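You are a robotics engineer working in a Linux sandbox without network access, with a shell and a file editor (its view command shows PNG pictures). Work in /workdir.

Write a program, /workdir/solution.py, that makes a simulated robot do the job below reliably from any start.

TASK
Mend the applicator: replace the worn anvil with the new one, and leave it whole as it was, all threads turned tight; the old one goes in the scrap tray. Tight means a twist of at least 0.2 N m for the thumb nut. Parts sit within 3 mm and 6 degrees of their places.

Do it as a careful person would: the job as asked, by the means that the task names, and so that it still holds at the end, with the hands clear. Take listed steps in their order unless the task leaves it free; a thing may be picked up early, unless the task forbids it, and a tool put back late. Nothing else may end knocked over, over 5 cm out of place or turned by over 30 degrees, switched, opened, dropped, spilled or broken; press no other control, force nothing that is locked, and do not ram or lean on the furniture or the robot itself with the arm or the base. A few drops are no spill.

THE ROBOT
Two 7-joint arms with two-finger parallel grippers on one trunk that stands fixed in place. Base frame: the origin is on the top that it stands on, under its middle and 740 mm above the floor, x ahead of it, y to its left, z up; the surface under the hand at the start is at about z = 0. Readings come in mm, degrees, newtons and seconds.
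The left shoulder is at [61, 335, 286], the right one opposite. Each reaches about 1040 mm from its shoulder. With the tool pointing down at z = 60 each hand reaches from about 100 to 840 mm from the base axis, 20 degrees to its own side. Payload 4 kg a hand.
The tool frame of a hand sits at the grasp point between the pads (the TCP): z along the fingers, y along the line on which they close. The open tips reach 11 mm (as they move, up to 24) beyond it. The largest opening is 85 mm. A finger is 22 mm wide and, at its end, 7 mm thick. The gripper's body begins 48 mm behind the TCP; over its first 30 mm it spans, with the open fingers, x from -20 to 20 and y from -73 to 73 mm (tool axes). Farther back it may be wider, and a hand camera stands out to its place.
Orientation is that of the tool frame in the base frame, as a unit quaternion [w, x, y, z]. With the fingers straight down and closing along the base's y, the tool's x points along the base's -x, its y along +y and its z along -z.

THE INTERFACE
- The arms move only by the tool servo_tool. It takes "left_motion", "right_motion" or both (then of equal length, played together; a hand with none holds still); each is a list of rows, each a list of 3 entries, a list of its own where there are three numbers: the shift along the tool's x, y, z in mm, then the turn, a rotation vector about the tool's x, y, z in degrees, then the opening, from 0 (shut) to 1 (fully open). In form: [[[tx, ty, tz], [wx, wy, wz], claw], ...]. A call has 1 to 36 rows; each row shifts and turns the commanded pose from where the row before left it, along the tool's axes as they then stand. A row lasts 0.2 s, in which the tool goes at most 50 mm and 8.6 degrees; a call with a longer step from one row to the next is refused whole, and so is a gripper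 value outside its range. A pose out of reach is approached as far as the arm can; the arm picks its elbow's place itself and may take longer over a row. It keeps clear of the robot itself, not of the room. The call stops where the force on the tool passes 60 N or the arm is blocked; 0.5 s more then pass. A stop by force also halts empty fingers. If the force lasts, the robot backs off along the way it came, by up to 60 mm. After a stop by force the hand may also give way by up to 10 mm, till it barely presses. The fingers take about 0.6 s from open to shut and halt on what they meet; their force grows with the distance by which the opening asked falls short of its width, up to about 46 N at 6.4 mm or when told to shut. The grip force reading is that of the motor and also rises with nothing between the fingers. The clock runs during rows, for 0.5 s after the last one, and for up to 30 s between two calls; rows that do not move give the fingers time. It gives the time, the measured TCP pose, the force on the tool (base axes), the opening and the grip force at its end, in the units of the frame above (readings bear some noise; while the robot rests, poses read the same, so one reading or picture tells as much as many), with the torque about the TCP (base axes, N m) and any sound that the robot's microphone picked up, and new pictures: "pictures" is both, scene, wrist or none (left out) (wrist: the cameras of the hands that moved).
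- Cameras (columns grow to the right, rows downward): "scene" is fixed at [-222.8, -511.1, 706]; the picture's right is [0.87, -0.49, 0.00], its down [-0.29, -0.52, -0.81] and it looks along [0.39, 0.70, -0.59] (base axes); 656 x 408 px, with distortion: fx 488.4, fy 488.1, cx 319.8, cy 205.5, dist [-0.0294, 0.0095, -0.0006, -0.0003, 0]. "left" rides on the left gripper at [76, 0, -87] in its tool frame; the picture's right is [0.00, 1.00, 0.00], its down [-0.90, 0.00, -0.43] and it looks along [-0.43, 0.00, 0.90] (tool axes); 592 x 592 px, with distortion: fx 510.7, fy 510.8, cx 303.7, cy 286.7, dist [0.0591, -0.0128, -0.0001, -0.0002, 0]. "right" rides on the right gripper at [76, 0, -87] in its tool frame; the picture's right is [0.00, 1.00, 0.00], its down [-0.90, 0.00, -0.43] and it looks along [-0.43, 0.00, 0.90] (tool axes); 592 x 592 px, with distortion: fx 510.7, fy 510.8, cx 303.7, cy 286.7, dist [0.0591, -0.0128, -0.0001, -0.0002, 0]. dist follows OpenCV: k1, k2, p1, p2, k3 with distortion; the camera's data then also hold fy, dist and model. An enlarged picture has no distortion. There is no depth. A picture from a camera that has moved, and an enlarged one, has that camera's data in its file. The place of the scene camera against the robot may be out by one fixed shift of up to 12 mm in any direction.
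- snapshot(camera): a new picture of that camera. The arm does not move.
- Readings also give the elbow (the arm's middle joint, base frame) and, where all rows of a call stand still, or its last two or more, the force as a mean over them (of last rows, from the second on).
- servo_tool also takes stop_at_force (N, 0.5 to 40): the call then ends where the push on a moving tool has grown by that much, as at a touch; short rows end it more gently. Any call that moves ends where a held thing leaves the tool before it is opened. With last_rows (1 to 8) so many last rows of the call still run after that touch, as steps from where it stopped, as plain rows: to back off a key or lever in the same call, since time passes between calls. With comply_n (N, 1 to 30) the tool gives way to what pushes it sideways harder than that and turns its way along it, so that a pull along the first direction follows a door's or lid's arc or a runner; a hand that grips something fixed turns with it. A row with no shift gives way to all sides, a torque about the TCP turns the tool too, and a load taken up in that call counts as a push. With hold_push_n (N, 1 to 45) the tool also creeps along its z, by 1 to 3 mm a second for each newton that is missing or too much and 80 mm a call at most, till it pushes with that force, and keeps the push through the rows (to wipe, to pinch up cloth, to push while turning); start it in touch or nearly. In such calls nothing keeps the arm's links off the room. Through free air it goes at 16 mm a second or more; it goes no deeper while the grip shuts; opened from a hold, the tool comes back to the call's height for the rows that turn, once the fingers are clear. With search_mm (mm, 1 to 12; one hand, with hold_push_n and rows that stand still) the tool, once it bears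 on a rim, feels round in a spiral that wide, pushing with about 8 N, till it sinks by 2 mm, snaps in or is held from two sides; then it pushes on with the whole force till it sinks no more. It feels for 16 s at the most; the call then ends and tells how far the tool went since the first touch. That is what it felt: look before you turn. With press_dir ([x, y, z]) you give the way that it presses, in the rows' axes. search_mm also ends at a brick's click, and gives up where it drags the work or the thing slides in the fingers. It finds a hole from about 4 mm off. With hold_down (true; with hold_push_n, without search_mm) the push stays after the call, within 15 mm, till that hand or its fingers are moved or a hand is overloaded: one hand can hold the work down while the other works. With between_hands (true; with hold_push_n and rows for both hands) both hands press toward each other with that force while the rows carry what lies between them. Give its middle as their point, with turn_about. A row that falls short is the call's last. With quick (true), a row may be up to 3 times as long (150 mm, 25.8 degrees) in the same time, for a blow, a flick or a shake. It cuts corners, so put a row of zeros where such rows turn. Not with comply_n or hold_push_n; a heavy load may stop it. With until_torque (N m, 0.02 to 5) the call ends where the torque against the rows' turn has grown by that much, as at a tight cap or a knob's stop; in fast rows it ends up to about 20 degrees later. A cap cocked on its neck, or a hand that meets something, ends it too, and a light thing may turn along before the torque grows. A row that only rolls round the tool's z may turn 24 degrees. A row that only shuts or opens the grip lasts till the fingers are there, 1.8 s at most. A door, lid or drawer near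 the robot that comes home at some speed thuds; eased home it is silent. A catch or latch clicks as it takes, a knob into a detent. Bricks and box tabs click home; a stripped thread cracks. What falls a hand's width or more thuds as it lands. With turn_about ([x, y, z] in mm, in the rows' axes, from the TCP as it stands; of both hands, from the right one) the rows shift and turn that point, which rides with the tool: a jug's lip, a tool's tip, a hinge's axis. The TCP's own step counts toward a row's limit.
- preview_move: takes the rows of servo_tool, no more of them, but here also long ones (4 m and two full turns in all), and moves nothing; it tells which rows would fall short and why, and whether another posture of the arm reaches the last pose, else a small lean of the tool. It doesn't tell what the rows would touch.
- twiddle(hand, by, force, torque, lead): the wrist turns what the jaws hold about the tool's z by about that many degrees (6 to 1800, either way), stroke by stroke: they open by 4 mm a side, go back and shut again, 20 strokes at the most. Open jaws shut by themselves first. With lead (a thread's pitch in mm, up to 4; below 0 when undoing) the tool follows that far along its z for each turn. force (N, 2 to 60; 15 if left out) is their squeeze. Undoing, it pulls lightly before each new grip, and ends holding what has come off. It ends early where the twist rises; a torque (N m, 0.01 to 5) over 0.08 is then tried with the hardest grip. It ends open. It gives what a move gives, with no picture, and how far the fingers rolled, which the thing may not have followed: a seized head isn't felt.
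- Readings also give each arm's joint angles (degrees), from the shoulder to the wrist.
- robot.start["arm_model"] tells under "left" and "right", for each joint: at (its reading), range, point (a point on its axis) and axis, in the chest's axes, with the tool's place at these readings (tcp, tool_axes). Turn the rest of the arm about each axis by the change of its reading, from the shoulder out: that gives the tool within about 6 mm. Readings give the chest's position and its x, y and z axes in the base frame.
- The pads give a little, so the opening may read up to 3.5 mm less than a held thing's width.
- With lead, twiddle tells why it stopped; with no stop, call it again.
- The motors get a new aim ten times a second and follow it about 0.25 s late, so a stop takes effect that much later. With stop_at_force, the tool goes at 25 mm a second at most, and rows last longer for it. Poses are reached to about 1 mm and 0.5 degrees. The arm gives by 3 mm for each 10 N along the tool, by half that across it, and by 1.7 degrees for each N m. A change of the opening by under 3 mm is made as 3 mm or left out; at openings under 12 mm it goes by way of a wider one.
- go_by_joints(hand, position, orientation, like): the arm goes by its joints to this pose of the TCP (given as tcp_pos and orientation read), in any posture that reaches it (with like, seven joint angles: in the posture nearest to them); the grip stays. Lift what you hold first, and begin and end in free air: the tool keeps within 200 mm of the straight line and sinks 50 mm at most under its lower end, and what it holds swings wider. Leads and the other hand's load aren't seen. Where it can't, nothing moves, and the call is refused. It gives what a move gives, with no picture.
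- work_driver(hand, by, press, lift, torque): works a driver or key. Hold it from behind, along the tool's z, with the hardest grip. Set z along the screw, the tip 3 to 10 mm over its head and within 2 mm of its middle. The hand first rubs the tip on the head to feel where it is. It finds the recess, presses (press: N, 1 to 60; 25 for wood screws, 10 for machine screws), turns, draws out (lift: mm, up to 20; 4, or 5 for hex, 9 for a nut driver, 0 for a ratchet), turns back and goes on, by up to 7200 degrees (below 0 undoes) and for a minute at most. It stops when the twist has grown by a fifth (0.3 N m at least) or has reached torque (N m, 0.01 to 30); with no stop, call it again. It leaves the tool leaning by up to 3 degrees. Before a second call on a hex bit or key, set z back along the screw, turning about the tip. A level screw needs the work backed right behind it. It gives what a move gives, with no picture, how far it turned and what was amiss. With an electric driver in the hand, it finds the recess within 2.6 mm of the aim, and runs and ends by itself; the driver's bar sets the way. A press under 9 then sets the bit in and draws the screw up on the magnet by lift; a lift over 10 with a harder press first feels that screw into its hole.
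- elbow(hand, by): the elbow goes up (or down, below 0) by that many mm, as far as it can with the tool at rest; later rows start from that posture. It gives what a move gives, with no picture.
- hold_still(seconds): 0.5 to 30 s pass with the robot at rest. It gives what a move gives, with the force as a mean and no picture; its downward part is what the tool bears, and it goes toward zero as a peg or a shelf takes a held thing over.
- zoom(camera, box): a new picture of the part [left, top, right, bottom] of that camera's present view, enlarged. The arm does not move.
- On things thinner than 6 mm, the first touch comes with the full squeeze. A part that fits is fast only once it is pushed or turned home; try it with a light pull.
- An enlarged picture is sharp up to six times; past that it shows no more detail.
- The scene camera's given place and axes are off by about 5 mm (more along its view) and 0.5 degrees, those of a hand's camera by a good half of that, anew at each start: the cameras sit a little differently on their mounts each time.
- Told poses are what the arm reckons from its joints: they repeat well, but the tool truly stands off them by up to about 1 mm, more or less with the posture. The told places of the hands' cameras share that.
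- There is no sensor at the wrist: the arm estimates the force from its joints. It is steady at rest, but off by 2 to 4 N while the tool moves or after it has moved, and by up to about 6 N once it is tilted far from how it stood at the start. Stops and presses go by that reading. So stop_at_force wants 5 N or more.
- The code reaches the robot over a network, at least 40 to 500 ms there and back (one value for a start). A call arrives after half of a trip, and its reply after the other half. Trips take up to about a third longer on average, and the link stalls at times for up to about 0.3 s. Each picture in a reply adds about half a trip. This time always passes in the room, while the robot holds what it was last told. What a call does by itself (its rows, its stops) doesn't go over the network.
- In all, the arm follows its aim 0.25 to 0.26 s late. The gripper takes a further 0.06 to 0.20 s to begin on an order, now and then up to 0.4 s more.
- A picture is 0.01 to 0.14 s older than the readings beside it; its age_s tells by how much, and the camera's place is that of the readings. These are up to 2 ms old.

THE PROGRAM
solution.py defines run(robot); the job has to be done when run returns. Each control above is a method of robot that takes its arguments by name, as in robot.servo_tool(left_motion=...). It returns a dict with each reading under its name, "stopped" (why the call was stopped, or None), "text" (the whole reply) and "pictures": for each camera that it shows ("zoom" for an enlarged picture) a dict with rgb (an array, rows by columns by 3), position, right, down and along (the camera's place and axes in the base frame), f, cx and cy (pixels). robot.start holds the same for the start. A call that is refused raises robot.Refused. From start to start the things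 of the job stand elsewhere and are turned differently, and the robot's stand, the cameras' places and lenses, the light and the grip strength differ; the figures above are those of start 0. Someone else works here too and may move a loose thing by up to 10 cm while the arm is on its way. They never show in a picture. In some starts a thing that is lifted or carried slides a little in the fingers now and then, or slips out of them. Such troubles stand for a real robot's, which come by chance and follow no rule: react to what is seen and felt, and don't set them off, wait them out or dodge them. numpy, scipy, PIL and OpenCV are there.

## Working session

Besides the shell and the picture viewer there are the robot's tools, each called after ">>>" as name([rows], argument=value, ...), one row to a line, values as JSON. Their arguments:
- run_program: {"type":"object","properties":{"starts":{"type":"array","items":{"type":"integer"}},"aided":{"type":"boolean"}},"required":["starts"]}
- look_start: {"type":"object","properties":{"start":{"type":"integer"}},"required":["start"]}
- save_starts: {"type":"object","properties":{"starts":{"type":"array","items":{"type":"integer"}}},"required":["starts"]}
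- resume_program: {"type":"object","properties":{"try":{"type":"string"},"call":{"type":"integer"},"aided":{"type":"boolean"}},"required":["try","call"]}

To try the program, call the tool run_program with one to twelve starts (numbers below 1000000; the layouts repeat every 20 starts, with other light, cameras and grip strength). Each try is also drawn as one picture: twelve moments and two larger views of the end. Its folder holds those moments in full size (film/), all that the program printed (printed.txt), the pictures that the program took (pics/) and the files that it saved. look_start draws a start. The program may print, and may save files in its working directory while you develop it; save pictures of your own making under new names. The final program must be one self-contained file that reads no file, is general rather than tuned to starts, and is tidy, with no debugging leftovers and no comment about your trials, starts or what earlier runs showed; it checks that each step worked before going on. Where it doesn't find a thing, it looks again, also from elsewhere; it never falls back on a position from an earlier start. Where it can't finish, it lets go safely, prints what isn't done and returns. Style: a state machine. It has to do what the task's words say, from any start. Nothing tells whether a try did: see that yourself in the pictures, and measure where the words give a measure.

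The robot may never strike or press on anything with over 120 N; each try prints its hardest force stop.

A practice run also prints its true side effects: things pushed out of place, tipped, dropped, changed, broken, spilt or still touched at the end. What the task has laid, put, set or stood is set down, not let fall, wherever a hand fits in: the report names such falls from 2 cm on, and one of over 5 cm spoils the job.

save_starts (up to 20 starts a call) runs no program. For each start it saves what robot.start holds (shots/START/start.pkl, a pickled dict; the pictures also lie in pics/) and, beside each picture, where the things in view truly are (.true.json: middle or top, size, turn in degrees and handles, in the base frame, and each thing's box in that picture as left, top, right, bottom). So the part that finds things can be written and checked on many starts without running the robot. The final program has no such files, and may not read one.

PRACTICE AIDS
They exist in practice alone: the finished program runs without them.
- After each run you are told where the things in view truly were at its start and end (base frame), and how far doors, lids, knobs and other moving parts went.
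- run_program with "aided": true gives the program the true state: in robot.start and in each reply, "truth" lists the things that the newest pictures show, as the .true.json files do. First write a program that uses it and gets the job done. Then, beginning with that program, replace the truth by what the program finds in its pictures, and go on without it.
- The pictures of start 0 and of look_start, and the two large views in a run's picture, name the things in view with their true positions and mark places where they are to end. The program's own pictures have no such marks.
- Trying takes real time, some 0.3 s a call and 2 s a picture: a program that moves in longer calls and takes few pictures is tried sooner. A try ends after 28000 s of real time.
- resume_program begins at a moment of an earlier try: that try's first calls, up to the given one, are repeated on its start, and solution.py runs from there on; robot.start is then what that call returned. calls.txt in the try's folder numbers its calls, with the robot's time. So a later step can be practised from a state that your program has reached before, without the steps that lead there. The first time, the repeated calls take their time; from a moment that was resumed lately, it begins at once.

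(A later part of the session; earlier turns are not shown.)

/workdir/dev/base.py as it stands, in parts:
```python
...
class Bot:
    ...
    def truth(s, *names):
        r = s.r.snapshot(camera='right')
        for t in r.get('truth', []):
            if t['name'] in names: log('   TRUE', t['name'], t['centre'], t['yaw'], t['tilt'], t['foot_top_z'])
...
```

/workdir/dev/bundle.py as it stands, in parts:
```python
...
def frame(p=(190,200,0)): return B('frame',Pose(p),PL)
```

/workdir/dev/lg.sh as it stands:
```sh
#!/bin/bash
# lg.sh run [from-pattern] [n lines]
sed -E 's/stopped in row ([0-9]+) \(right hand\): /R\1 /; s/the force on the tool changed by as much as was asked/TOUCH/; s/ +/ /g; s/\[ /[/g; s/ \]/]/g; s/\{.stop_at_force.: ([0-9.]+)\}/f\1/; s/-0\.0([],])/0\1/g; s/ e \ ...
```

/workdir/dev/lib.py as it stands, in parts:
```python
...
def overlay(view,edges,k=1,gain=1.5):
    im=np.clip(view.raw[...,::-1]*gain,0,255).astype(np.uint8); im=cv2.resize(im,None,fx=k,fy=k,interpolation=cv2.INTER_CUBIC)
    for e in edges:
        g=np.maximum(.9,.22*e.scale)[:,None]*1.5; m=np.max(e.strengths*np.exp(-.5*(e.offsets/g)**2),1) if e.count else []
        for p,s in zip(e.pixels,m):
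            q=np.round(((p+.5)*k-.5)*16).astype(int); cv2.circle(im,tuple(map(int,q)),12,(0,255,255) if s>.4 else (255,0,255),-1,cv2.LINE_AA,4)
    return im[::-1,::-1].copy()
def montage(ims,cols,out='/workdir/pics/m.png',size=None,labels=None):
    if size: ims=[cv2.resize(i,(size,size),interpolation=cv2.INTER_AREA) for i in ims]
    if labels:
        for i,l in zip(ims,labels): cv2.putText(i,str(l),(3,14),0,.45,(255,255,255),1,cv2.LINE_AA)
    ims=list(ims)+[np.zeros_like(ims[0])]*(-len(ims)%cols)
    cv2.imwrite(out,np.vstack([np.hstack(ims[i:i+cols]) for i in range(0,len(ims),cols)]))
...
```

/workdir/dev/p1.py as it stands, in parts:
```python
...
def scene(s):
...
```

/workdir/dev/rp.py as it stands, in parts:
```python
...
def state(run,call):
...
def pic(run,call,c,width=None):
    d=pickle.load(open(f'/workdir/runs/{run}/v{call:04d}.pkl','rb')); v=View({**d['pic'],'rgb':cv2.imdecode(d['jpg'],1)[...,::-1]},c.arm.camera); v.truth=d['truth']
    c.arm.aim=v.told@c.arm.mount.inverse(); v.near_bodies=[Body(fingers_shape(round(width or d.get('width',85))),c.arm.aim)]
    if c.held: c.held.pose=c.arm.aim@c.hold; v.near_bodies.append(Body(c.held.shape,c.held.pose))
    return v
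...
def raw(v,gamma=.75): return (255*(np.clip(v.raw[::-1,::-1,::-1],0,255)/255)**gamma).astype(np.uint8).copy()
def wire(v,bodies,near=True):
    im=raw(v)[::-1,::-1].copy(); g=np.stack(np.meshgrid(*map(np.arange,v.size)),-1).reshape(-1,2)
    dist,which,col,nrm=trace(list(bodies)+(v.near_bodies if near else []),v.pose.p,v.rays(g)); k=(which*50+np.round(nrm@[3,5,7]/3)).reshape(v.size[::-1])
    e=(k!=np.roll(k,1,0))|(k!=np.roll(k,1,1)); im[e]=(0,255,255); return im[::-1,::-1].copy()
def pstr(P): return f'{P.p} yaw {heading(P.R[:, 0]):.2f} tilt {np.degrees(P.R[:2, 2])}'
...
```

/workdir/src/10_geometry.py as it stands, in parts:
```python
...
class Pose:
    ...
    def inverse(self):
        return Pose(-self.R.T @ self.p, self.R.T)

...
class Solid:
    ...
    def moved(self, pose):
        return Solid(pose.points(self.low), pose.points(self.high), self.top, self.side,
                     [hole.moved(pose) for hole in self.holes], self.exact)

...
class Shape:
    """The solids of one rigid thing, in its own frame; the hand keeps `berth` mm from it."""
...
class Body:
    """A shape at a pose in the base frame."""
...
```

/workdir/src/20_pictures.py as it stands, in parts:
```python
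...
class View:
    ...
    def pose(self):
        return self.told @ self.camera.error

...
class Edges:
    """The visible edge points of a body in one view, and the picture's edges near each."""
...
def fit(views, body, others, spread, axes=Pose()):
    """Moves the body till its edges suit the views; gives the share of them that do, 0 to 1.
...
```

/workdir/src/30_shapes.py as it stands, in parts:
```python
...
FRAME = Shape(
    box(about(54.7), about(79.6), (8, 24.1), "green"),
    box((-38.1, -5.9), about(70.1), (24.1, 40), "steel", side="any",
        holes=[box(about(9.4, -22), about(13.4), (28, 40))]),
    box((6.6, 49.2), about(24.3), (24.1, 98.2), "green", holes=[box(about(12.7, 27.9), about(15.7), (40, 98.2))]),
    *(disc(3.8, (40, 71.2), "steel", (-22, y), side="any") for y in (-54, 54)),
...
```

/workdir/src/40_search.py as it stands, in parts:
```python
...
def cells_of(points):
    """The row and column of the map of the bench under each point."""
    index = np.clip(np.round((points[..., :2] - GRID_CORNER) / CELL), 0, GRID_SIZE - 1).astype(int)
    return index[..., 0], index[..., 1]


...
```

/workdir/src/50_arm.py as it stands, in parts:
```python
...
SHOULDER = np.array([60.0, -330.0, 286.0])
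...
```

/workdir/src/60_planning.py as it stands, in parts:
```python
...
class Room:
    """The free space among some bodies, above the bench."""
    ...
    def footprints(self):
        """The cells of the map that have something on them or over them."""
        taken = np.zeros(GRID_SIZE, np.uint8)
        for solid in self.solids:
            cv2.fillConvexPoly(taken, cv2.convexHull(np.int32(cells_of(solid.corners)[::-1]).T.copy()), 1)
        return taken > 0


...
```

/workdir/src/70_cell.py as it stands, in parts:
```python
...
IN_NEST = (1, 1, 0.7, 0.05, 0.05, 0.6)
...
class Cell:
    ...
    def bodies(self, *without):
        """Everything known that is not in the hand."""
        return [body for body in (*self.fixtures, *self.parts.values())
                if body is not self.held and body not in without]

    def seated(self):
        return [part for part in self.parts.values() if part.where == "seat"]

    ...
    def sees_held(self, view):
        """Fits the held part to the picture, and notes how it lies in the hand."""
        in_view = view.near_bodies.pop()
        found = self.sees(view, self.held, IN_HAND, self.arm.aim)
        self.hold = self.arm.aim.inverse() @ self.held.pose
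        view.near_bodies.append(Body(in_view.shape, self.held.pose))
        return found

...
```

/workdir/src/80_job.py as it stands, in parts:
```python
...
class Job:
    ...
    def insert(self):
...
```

```bash
cd /workdir/dev && export OMP_NUM_THREADS=1 && python rp.py 015_start41 328 328r 342 342r; cd ..; bash dev/lg.sh 015_start42 "== insert far nut" 400 | cut -c1-200 | grep -v "agree\|zoom" | head -30
```

```text
== insert far nut -> seat (call 329, real 1727)
 TRUE [193.0, 38.0, 56.0] 65.0 0 mine [191.9 36.5 55.9]
 fit NUT sup 0.80 moved [0.0, 0.08, 0.23] [0.01, 0.55, 0.01] -> [167.3 252.3 78.7] yaw 0.07 tilt [-0.2 -0.4]
 fit ? sup 0.46 moved [0.01, -0.42, -0.09] [-0.08, -0.06, -0.26] -> [189.8 198.2 0.5] yaw -0.06 tilt [0.2 0.1]
 #331 t520 servo2 [169.7 253.7 110.9 -1.2 2.2 -149.8] F [-1.6 0.3 0.5] Tz 0.14 w 25.6 41.3 j [83 50 10 67 -10 66 -42] 
 fit NUT sup 0.80 moved [-0.06, -0.02, 0.05] [-0.01, -0.26, 0.17] -> [168.7 252. 77.] yaw -0.07 tilt [0.2 0.2]
 fit ? sup 0.46 moved [0.17, -0.06, -0.02] [-0.05, -0.04, 0.05] -> [190. 198.1 0.4] yaw -0.02 tilt [0.1 0.1]
 #333 t521 servo2 [168.7 254. 109.3 -1.1 2.1 -149.8] F [-1. 0.8 -0.5] Tz 0.22 w 25.6 40.6 j [83 50 10 67 -10 66 -42] 
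 fit NUT sup 0.78 moved [-0.07, 0.01, 0.07] [0.02, -0.1, 0.09] -> [167.6 252.3 75.5] yaw -0.18 tilt [0.3 0.2]
 fit ? sup 0.47 moved [0.06, 0.02, 0.29] [-0.05, -0.03, 0.05] -> [190.1 198.1 0.7] yaw 0.04 tilt [0.1 0.2]
 #335 t523 servo2 [169.8 253.8 109.4 -1.2 2.2 -149.3] F [-1.1 0.4 0.2] Tz 0.19 w 25.6 41.2 j [83 50 10 67 -10 66 -42] 
 #336 t524 servo3 f12 [168.8 253.6 98. -1.3 2.1 -149.3] F [-2.1 -3.1 5.5] Tz 0.43 w 25.6 40.7 j [83 50 10 68 -10 64 -42] 
== screw_on far nut -> seat (call 336, real 1749)
 TRUE [168.0, 255.0, 87.0] 66.0 2 mine [167.6 252.4 86.]
 #338 preview right hand would fall short: row 3 (row 3: the arm would meet the other arm; short by 114.0 mm and 0.0 degrees; another posture of the arm reaches the last pose)
 #340 t526 servo8 [168.7 254. 97.6 -0.6 1.7 -221.2] F [-0.7 -1.7 5.5] Tz 0.38 w 25.6 41.2 j [92 52 28 69 -25 66 -104] 
 #341 t530 servo12 [169.3 253.7 95.3 -1.3 2.1 -101.3] F [-0.7 0.5 0.7] Tz 0.14 w 33.5 0.1 j [78 51 -1 68 -1 64 0] 
 #342 t531 servo1 [169.2 253.9 95.4 -1.2 2.2 -101.3] F [-2.7 1.6 0.7] Tz 0.12 w 26.0 18.2 j [78 51 -1 68 -1 63 1] 
 #343 t536 servo12 {'until_torque': 0.35} [169.2 253.7 94.3 -0.7 2. -221.5] F [-0.4 -0.8 0.8] Tz 0.28 w 26.0 17.1 j [92 52 28 69 -25 66 -104] 
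 #344 t540 servo12 [169.6 253.8 94.1 -1.3 2. -101.4] F [0.6 0. 0.5] Tz 0.34 w 32.8 0.2 j [78 51 -1 67 -1 63 0] 
 #345 t542 servo1 [169. 253.9 94.3 -1.2 2. -101.4] F [-1.4 0.8 0.5] Tz 0.33 w 26.0 17.5 j [78 51 -1 68 -1 63 0] 
 #346 t544 servo12 {'until_torque': 0.35} [170.1 253.4 95.2 -1.1 2. -198.1] F [-1.1 -0.9 2.6] Tz 0.21 w 26.0 18.8 j [88 51 21 68 -20 65 -84] R11 the held thing left the tool; the commanded p
== release far nut -> seat (call 346, real 1832)
 TRUE [168.0, 255.0, 87.0] 66.0 2 mine [167.6 252.4 86.]
 #347 t545 servo1 [170. 253.4 95. -1.1 2. -198.1] F [-0.9 0. 0.6] Tz 0.25 w 33.2 0.0 j [88 51 21 68 -20 65 -84] 
 #348 t546 servo4 [171.6 254.3 140.4 -1. 2. -198.1] F [0.5 1. -0.1] Tz 0.09 w 33.2 0.1 j [88 48 21 65 -18 71 -85] 
 fit ? sup 0.46 moved [0.35, 0.14, -0.13] [-0.05, 0.04, -0.1] -> [190.4 198.2 0.6] yaw -0.06 tilt [0.1 0.2]
 fit NUT sup 0.19 moved [-0.02, -0.12, 0.14] [0.01, 0.0, -0.16] -> [168.8 252.1 59.] yaw -0.22 tilt [0.2 0.2]
!! SETBACK release the far nut is not where it was put
== recover far nut -> seat (call 349, real 1839)
```

View /workdir/pics/m.png

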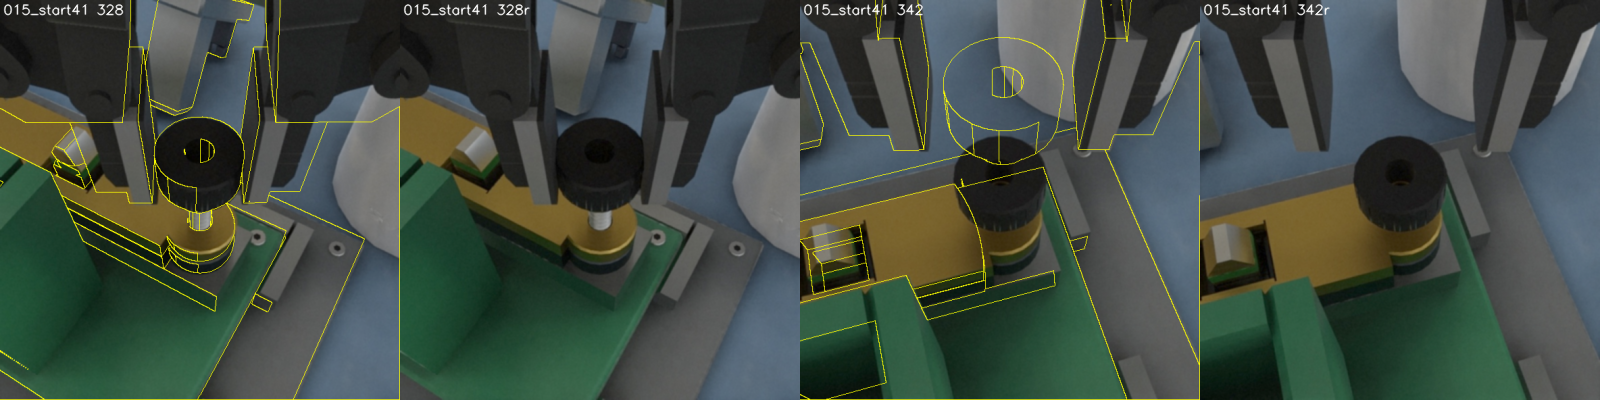

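```bash
cd /workdir && for r in 45 47 52 57; do echo "--- $r"; bash dev/lg.sh 015_start$r "" 5000 | grep -v "agree 0.9" | tail -13 | cut -c1-230; done
```

```text
--- 45
== lift near nut -> bench (call 98, real 580)
 TRUE [168.0, 146.0, 68.0] 0.0 0 mine [168.7 146.3 81.1]
 #99 t190 servo1 [168.6 146.1 103.2 0.1 -0. -29.4] F [0.2 -1.4 -2.] Tz -0.09 w 25.5 38.4 j [50 46 -45 94 37 57 42] 
 #100 t191 servo2 f30 [168.6 145.7 112.7 0. 0.1 -29.4] F [0.6 -0.9 -1.7] Tz -0.07 w 25.5 38.1 j [50 45 -46 93 37 58 43] 
 #101 zoom [188, 263, 410, 484]
 fit NUT sup 0.70 moved [-0.1, 0.06, 1.14] [-0.08, 2.6, 0.18] -> [169. 146.2 78.5] yaw 120.38 tilt [2.3 -1.3]
== carry near nut -> bench (call 101, real 587)
 TRUE [168.0, 146.0, 89.0] 139.0 0 mine [169.4 146. 89.]
 #104 t197 servo31 [130.7 117. 199.1 -1.7 2.2 -149.8] F [0.5 -0.4 -1.7] Tz -0.07 w 0.0 32.2 j [64 29 -24 92 10 63 -60] R24 the held thing left the tool; the commanded pose is now the measure
 TEXT heard: thud
!! SETBACK carry R24 the held thing left the tool; the commanded pose is now the measured one
== recover near nut -> bench (call 104, real 603)
 TRUE [168.0, 146.0, 89.0] 139.0 0 mine [169.4 146. 89.]
--- 47
== choose new anvil -> seat (call 284, real 1818)
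 TRUE [68.0, 150.0, 50.0] -179.0 0 mine [68.5 150.6 50.3]
== plan keeper -> seat (call 284, real 1818)
 TRUE [-72.0, 264.0, 5.0] 45.0 0 mine [-71.9 264.3 5.2]
== approach keeper -> seat (call 286, real 1819)
 TRUE [-72.0, 264.0, 5.0] 45.0 0 mine [-71.9 264.3 5.2]
 #288 t492 servo13 [-43.4 234.9 71.3 0.4 -0. -44.9] F [-0.3 0.6 -0.1] Tz 0.06 w 38.8 0.1 j [96 49 -8 76 8 55 29] 
 #289 zoom [38, 0, 564, 525]
 fit KEEPER sup 0.00 moved [-0.18, -0.54, 0.01] [0, 0, 0.62] -> [-72.1 263.7 0.2] yaw 45.85 tilt [0. -0.]
 agree 0.00
!! SETBACK approach the keeper is not where it was
== recover keeper -> seat (call 289, real 1826)
 TRUE [-55.0, 334.0, 5.0] 46.0 0 mine [-71.9 264.3 5.2]
--- 52
 fit ? sup 0.37 moved [0.06, -0.07, -0.13] [-0.02, -0.03, 0.03] -> [190.9 200.8 0.1] yaw -0.23 tilt [0.1 -0.4]
 #340 t587 servo2 [172.4 255.6 109.1 -1.8 4.1 -149.5] F [0.3 -0.2 0.] Tz -0.06 w 26.0 39.8 j [88 52 25 65 -24 70 -33] 
 #341 zoom [56, 100, 547, 591]
 fit NUT sup 0.72 moved [0.07, 0, -0.05] [0, 0.16, -0.02] -> [169.9 254.6 75.4] yaw -0.23 tilt [-0.2 -0.7]
 fit ? sup 0.30 moved [0.38, 0.82, 1.51] [0.01, 0, 0.15] -> [191.3 201.6 1.6] yaw -0.08 tilt [0.1 -0.4]
 #342 t588 servo2 [173.1 255. 108.8 -2.4 4.3 -148.8] F [-1.5 -1.3 1.1] Tz -0.11 w 26.0 39.8 j [88 52 24 64 -24 71 -32] 
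 #343 zoom [56, 100, 547, 591]
 fit NUT sup 0.70 moved [0.01, -0.02, -0.02] [-0.01, 0, -0.11] -> [170.2 253.7 75.3] yaw 0.69 tilt [-0.1 -0.2]
 agree 1.00
 fit ? sup 0.08 moved [-0.46, 0.07, 0.08] [0.0, 0.0, 0] -> [190.8 201.7 1.7] yaw -0.08 tilt [0.1 -0.4]
!! SETBACK insert the far nut and its seat are not both to be seen
== recover far nut -> seat (call 343, real 1791)
 TRUE [170.0, 254.0, 86.0] 51.0 2 mine [170.2 253.7 85.8]
--- 57
 TRUE [98.0, 9.0, 22.0] -134.0 0 mine [99.4 9.6 21.9]
 #237 t442 servo3 [113.8 26. 67.8 -21.4 20.8 45.9] F [1.9 -0.4 -0.3] Tz 0.02 w 30.0 0.0 j [53 49 -29 96 7 65 144] 
 #238 t444 servo6 f12 [104. 16.2 43.3 -21.4 20.8 45.9] F [0.6 -0.8 -2.1] Tz 0.13 w 30.0 0.0 j [54 51 -28 99 8 60 143] 
== lift new anvil -> seat (call 238, real 1591)
 TRUE [98.0, 9.0, 22.0] -134.0 0 mine [99.4 9.6 21.9]
 #239 t445 servo1 [104. 16.3 43.3 -21.4 20.8 45.9] F [0.8 -0.7 -2.] Tz 0.12 w 14.0 43.7 j [54 51 -28 99 8 60 143] 
 #240 t448 servo10 f30 [119.7 32.6 82. -21.4 20.8 45.9] F [2.4 -0.5 -2.6] Tz -0.06 w 14.0 43.6 j [52 49 -30 94 7 68 144] 
 #241 zoom [146, 230, 455, 539]
 fit NEW_ANVIL sup 0.59 moved [0.09, 0.44, 0.37] [0.08, 0.36, 0.01] -> [114.7 26.7 38.9] yaw -134.04 tilt [0.2 0.1]
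 agree 0.00
!! SETBACK lift the new anvil is not to be seen in the hand
== recover new anvil -> seat (call 241, real 1602)
 TRUE [113.0, 26.0, 60.0] -134.0 1 mine [115.2 26.7 60.7]
```

```bash
cd /workdir && for r in 44 48; do echo "--- $r"; bash dev/lg.sh 015_start$r "" 5000 | grep -v "agree 0.9" | tail -14 | cut -c1-230; done; ls runs/015_start45; cat runs/015_start45/calls.txt | tail -3
```

```text
--- 44
 fit NUT sup 0.75 moved [1.76, 1.22, -0.34] [0, 0.0, 0.14] -> [181.8 361.2 -0.3] yaw 0.14 tilt [0. 0.]
== choose far nut -> bench (call 163, real 1270)
 TRUE [181.0, 362.0, 11.0] 62.0 0 mine [181.8 361.2 10.2]
== plan guide -> bench (call 163, real 1270)
 TRUE [168.0, 200.0, 54.0] 0.0 0 mine [168.6 198.5 52.2]
 #164 preview right hand would fall short: row 2 (row 2: the arm would meet the robot's body; short by 202.0 mm and 0.0 degrees; another posture of the arm reaches the last pose)
 #165 preview right hand would fall short: row 2 (row 2: the arm would meet the robot's body; short by 81.0 mm and 0.0 degrees; another posture of the arm reaches the last pose)
 #166 preview right hand would fall short: row 1 (row 1: joint 4 at its end (1 is at the shoulder); short by 60.0 mm and 0.0 degrees; another posture of the arm reaches the last pose)
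 #167 preview right hand would fall short: row 2 (row 2: the arm would meet the robot's body; short by 202.0 mm and 0.0 degrees; another posture of the arm reaches the last pose)
 #168 preview right hand would fall short: row 2 (row 2: the arm would meet the robot's body; short by 81.0 mm and 0.0 degrees; another posture of the arm reaches the last pose)
 #169 preview right hand would fall short: row 1 (row 1: joint 4 at its end (1 is at the shoulder); short by 60.0 mm and 0.0 degrees; another posture of the arm reaches the last pose)
!! SETBACK plan no grasp of the guide has room
== recover guide -> bench (call 169, real 1273)
 TRUE [168.0, 200.0, 54.0] 0.0 0 mine [168.6 198.5 52.2]
--- 48
 TRUE [168.0, 200.0, 50.0] 0.0 0 mine [169.2 200.2 49.9]
 #208 t444 servo3 [168.5 200.4 101.6 0.3 0.3 0.1] F [-0.4 0.7 0.1] Tz 0.05 w 30.4 0.1 j [77 43 -2 83 2 54 101] 
 #209 t446 servo6 f12 [168.2 200.4 73.1 0.3 0.3 0.1] F [-0.9 -0.1 -0.9] Tz 0.08 w 30.4 0.0 j [76 45 -3 84 2 50 100] 
== lift worn anvil -> tray (call 209, real 1401)
 TRUE [168.0, 200.0, 50.0] 0.0 0 mine [169.2 200.2 49.9]
 #210 t447 servo1 [168.3 200.2 73.2 0.2 0.3 0.1] F [-0.8 0.3 -0.2] Tz 0.07 w 14.0 40.6 j [76 45 -3 84 2 50 100] 
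 #211 t449 servo4 f30 [168.5 199.8 92.8 0.2 0.3 0.1] F [-1.1 0.7 -0.9] Tz 0.03 w 14.0 40.3 j [76 44 -3 84 2 53 100] 
 #212 zoom [169, 220, 463, 514]
 fit WORN_ANVIL sup 0.52 moved [-0.85, -0.03, -0.11] [0.22, -0.41, -0.29] -> [169.6 200.6 47.7] yaw 0.36 tilt [0.1 0.]
== carry worn anvil -> tray (call 212, real 1410)
 TRUE [168.0, 200.0, 69.0] 0.0 0 mine [169.7 200.6 69.2]
!! SETBACK carry the hand cannot bring the worn anvil to the tray
== recover worn anvil -> tray (call 212, real 1410)
 TRUE [168.0, 200.0, 69.0] 0.0 0 mine [169.7 200.6 69.2]
calls.txt
film
film.png
log.txt
pics
printed.txt
s0000_prepare.pkl
s0003_survey.pkl
s0044_choose.pkl
s0044_plan.pkl
s0046_approach.pkl
s0049_take.pkl
s0051_lift.pkl
s0054_carry.pkl
s0058_set_down.pkl
s0060_release.pkl
s0063_choose.pkl
s0063_plan.pkl
s0065_approach.pkl
s0069_take.pkl
s0071_unscrew.pkl
s0098_lift.pkl
s0101_carry.pkl
s0104_recover.pkl
solution.py
v0006.pkl
v0009.pkl
v0012.pkl
v0014.pkl
v0018.pkl
v0021.pkl
v0024.pkl
v0026.pkl
v0030.pkl
v0033.pkl
v0034.pkl
v0037.pkl
v0038.pkl
v0041.pkl
v0042.pkl
v0049.pkl
v0054.pkl
v0059.pkl
v0063.pkl
v0069.pkl
v0101.pkl
102 191.7 s preview_move
103 191.9 s preview_move
104 197.0 s servo_tool
```

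View /workdir/runs/015_start45/film.png

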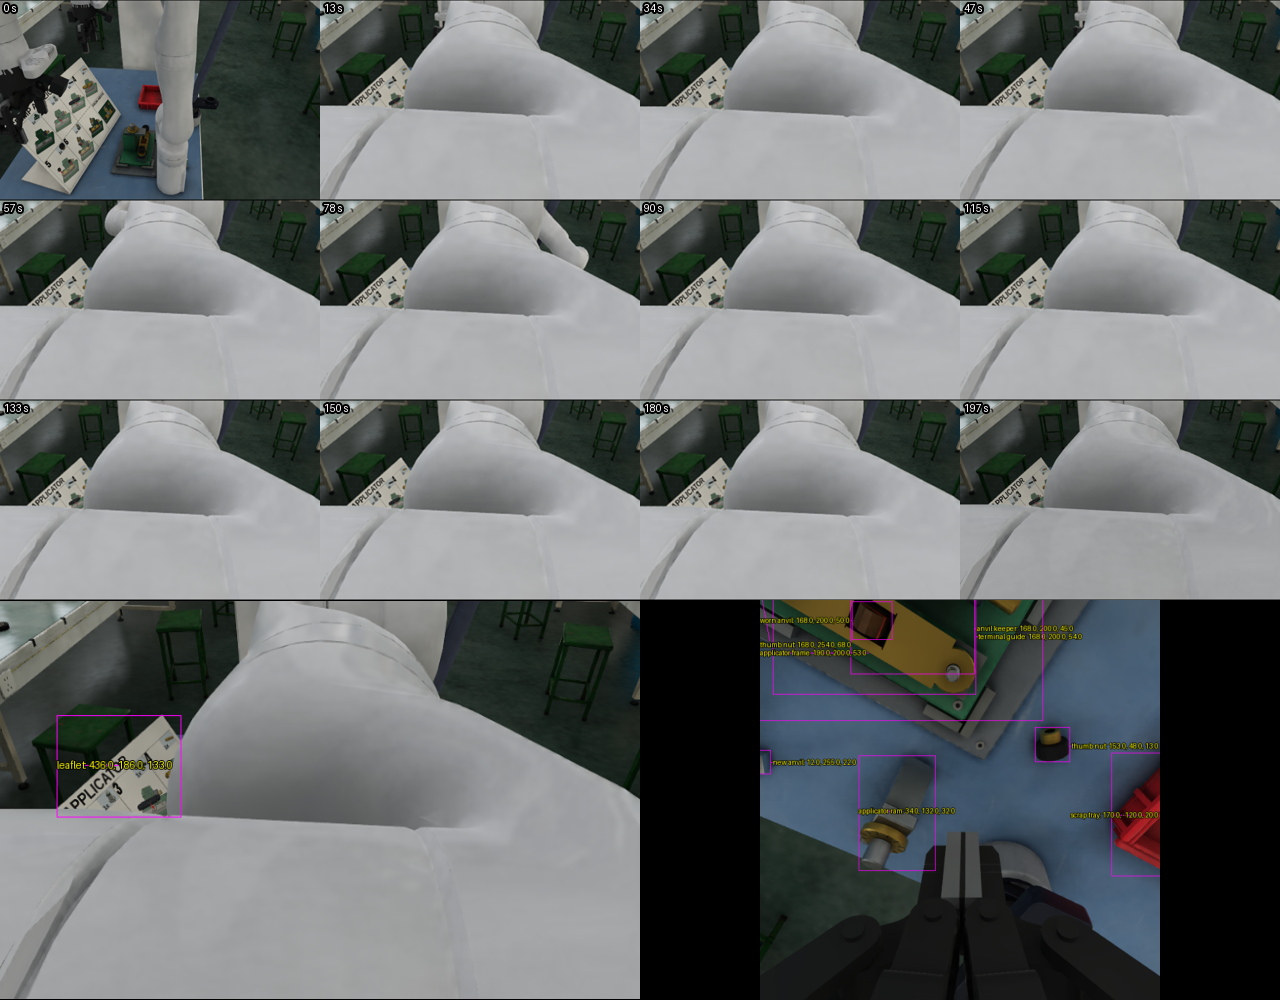

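```bash
cd /workdir/dev && export OMP_NUM_THREADS=1 && cat > p4.py <<'EOF'
import sys; sys.path.insert(0,'/workdir/dev')
from p1 import *
ims=[]
for s in range(20,40):
    job=scene(s); c=job.cell; h=Room(c.bodies()).footprints(); im=np.full((*h.shape,3),255,np.uint8); im[~c.ground.bare]=(200,200,255); im[c.ground.bench==0]=(120,120,200); im[h]=150
    r,k=cells_of(c.parts['new anvil'].pose.p); cv2.circle(im,(int(k),int(r)),5,(0,200,0),-1)
    r,k=cells_of(SHOULDER); cv2.circle(im,(int(k),int(r)),int(272/3),(255,0,0),1)
    for x in range(0,700,100): im[cells_of(np.array([x,0]))[0],::4]=0
    for y in range(-500,600,100): im[::4,cells_of(np.array([0,y]))[1]]=0
    im=im[30:300,10:330][::-1,::-1].copy(); cv2.putText(im,str(s%20),(3,14),0,.5,(0,0,0),2); ims.append(im)
montage(ims,5)
EOF
rm -f ../pics/m.png; python p4.py
```

```text
(no output)
```

View /workdir/pics/m.png

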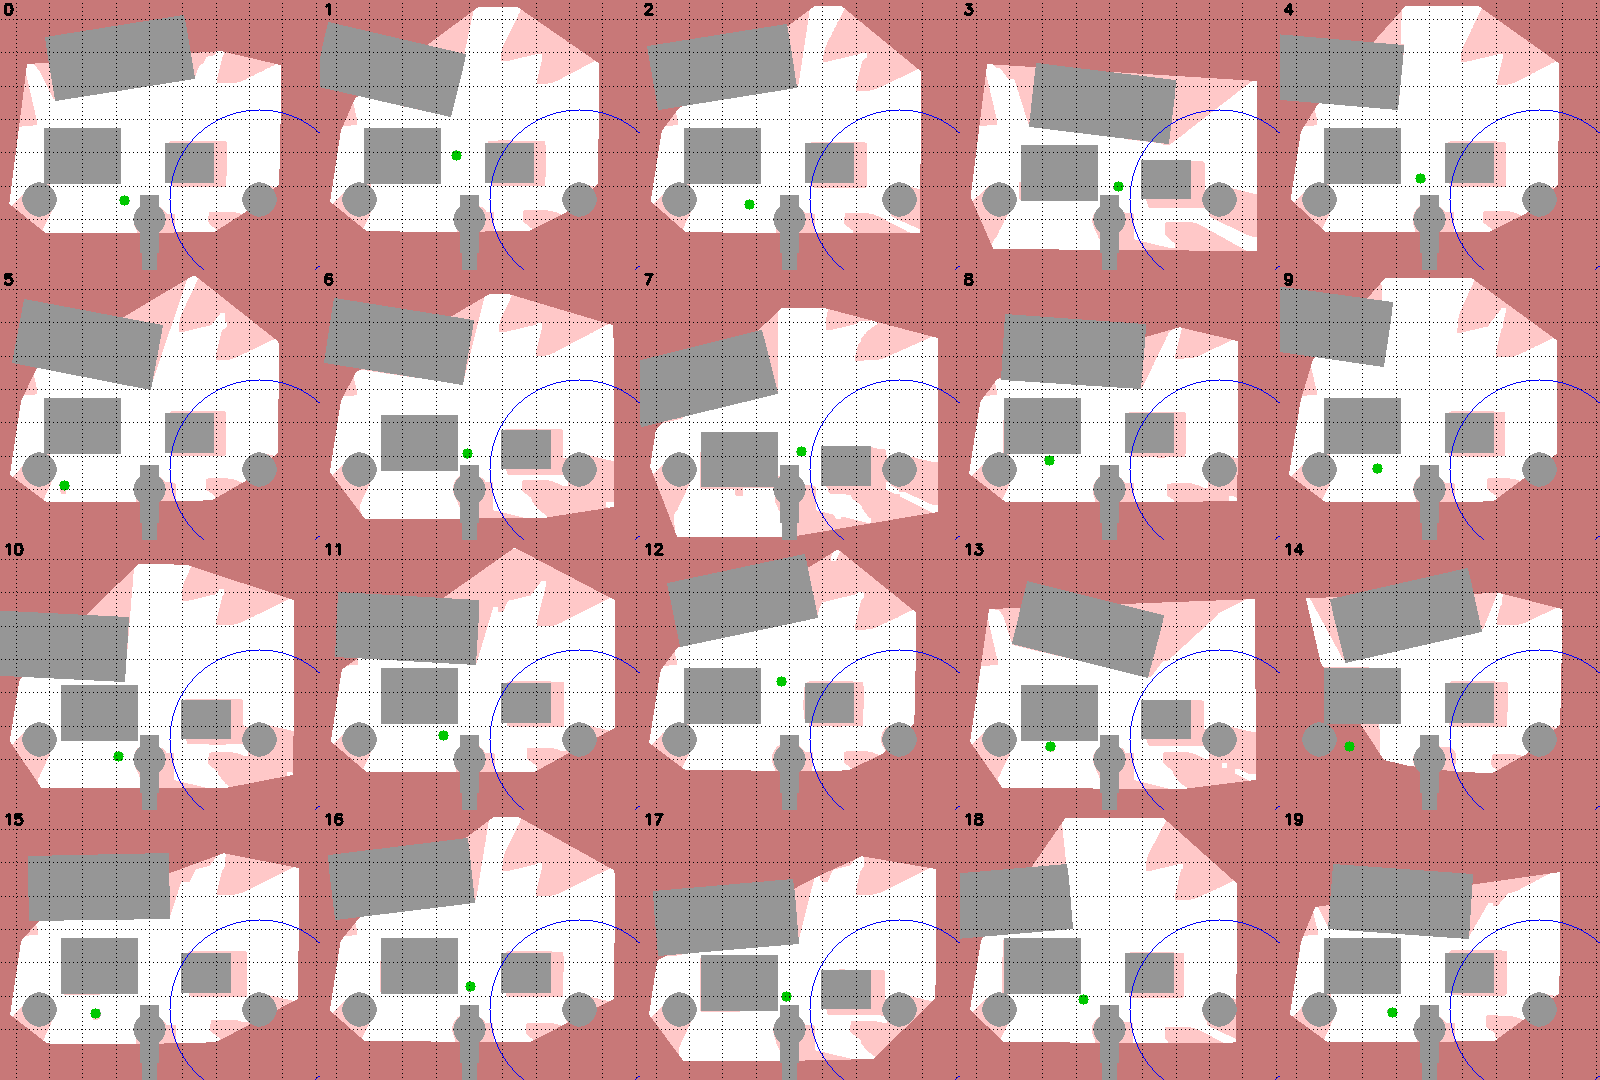

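View /workdir/runs/015_start45/film/00.png

```text
The path /workdir/runs/015_start45/film/00.png does not exist. Please provide a valid path.
```

```bash
cd /workdir/dev && export OMP_NUM_THREADS=1 && cat > n1.py <<'EOF'
import sys; sys.path.insert(0,'/workdir/dev')
from rp import *
ims=[]
for run,n in (('015_start57',241),('015_start45',101),('015_start41',326)):
    c=state(run,n+1 if n!=326 else n)
    if not c.held: c.held=c.parts[c.d['part']]
    c.hold=c.held.grasp.inverse()
    v=pic(run,n,c); ims+= [wire(v,c.bodies()[1:]),raw(v,.55)]
    print(v.truth[0])
montage(ims[::2]+ims[1::2],3,size=520)
EOF
rm -f ../pics/m.png; python n1.py
```

```text
{'name': 'new anvil', 'centre': [113.0, 26.0, 60.0], 'size': [24.0, 16.0, 43.0], 'yaw': 136.0, 'tilt': 1, 'foot_top_z': [39.0, 82.0]}
{'name': 'new anvil', 'centre': [12.0, 255.0, 22.0], 'size': [24.0, 16.0, 43.0], 'yaw': -69.0, 'tilt': 0, 'foot_top_z': [0.0, 43.0]}
{'name': 'new anvil', 'centre': [168.0, 200.0, 50.0], 'size': [24.0, 16.0, 43.0], 'yaw': 90.0, 'tilt': 0, 'foot_top_z': [28.0, 71.0]}
```

View /workdir/pics/m.png

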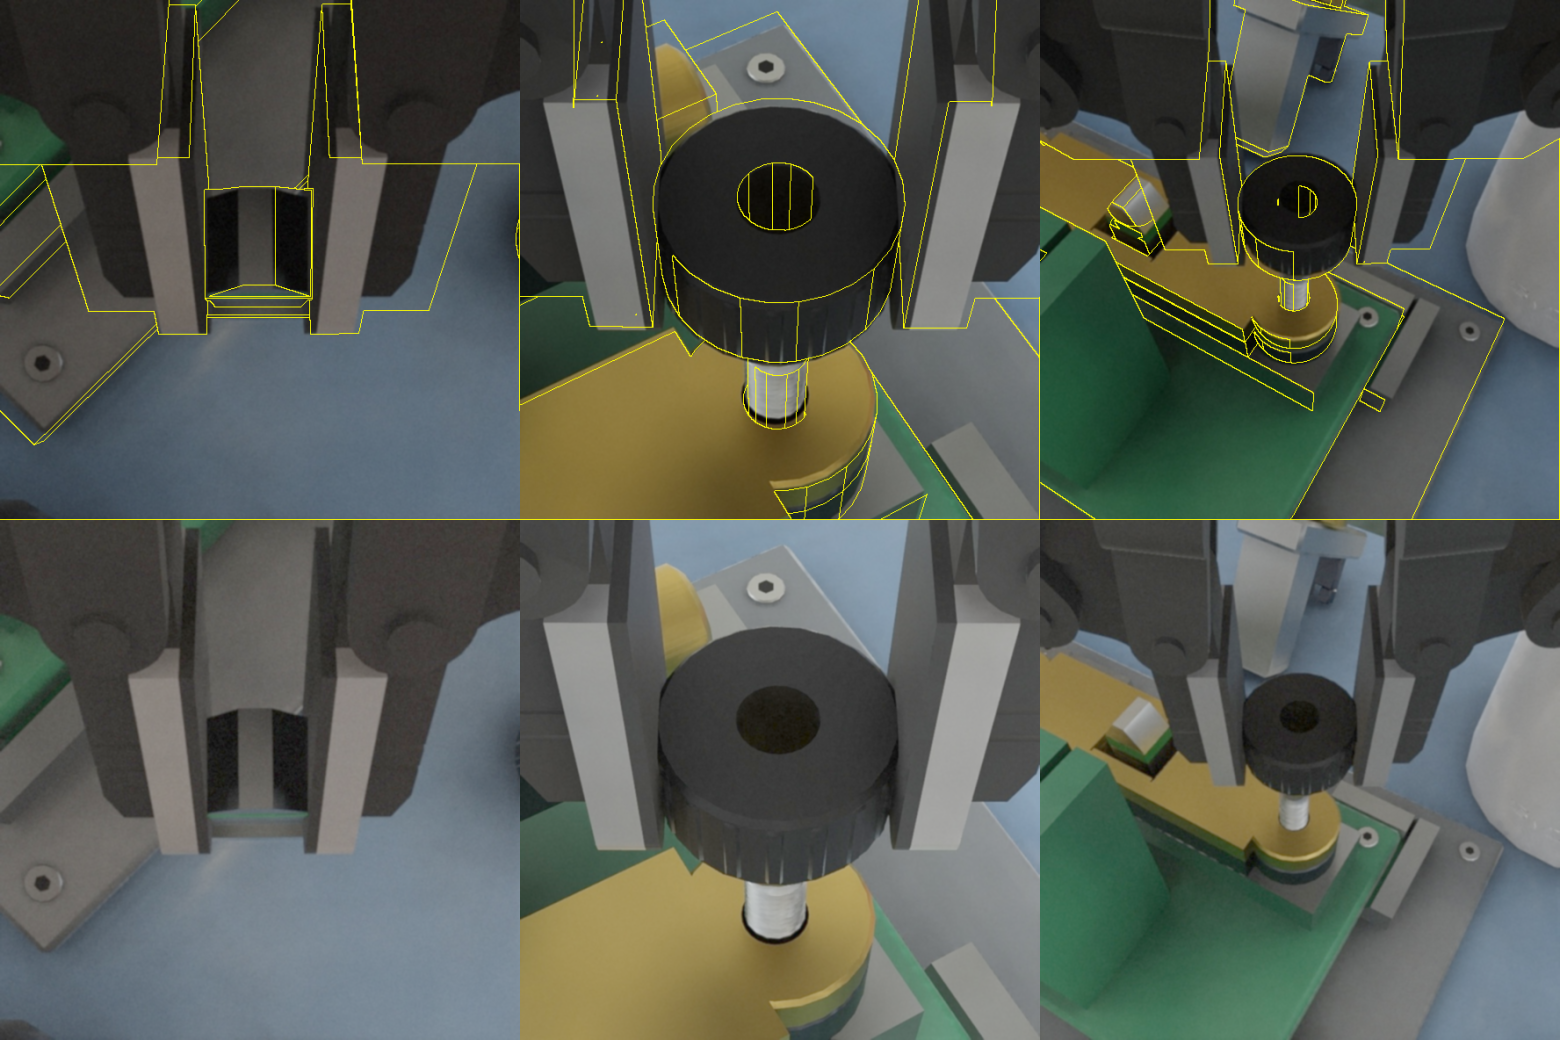

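```bash
cd /workdir/dev && export OMP_NUM_THREADS=1 && cat > n2.py <<'EOF'
import sys; sys.path.insert(0,'/workdir/dev')
from rp import *
ims=[]
for run,n in (('015_start52',339),('015_start41',328)):
    c=state(run,n); v=pic(run,n,c); c.sees_held(v); seated=c.seated()
    whole = Body(Shape(*FRAME.solids, *(solid.moved(c.frame.pose.inverse() @ part.pose) for part in seated for solid in part.shape.solids)), c.frame.pose)
    s=fit([v],whole,c.bodies(c.frame,*seated),IN_NEST); print(s,pstr(whole.pose),[pstr(c.frame.pose.inverse()@p.pose) for p in seated])
    ims.append(overlay(v,[Edges(v,whole,c.bodies(c.frame,*seated),1.5)],k=1.4,gain=1.6))
montage(ims,2)
EOF
rm -f ../pics/m.png; python n2.py
```

```text
0.40647065773444035 [190.88 200.77  -0.02] yaw -0.22 tilt [ 0.19 -0.46] ['[-21.93   0.84  40.16] yaw 0.09 tilt [0.   0.03]', '[-21.83  -0.14  50.21] yaw -0.03 tilt [ 0.  -0.1]', '[-22.36   0.18  28.61] yaw -0.09 tilt [0.2  0.03]']
0.3984083731793995 [189.15 201.22   0.61] yaw -0.47 tilt [ 0.13 -0.38] ['[-21.94   0.11  39.92] yaw -0.02 tilt [-0.   -0.03]', '[-22.06  -0.11  50.05] yaw -0.07 tilt [-0.   -0.06]', '[-22.22  -0.17  28.61] yaw 0.07 tilt [0.23 0.11]']
```

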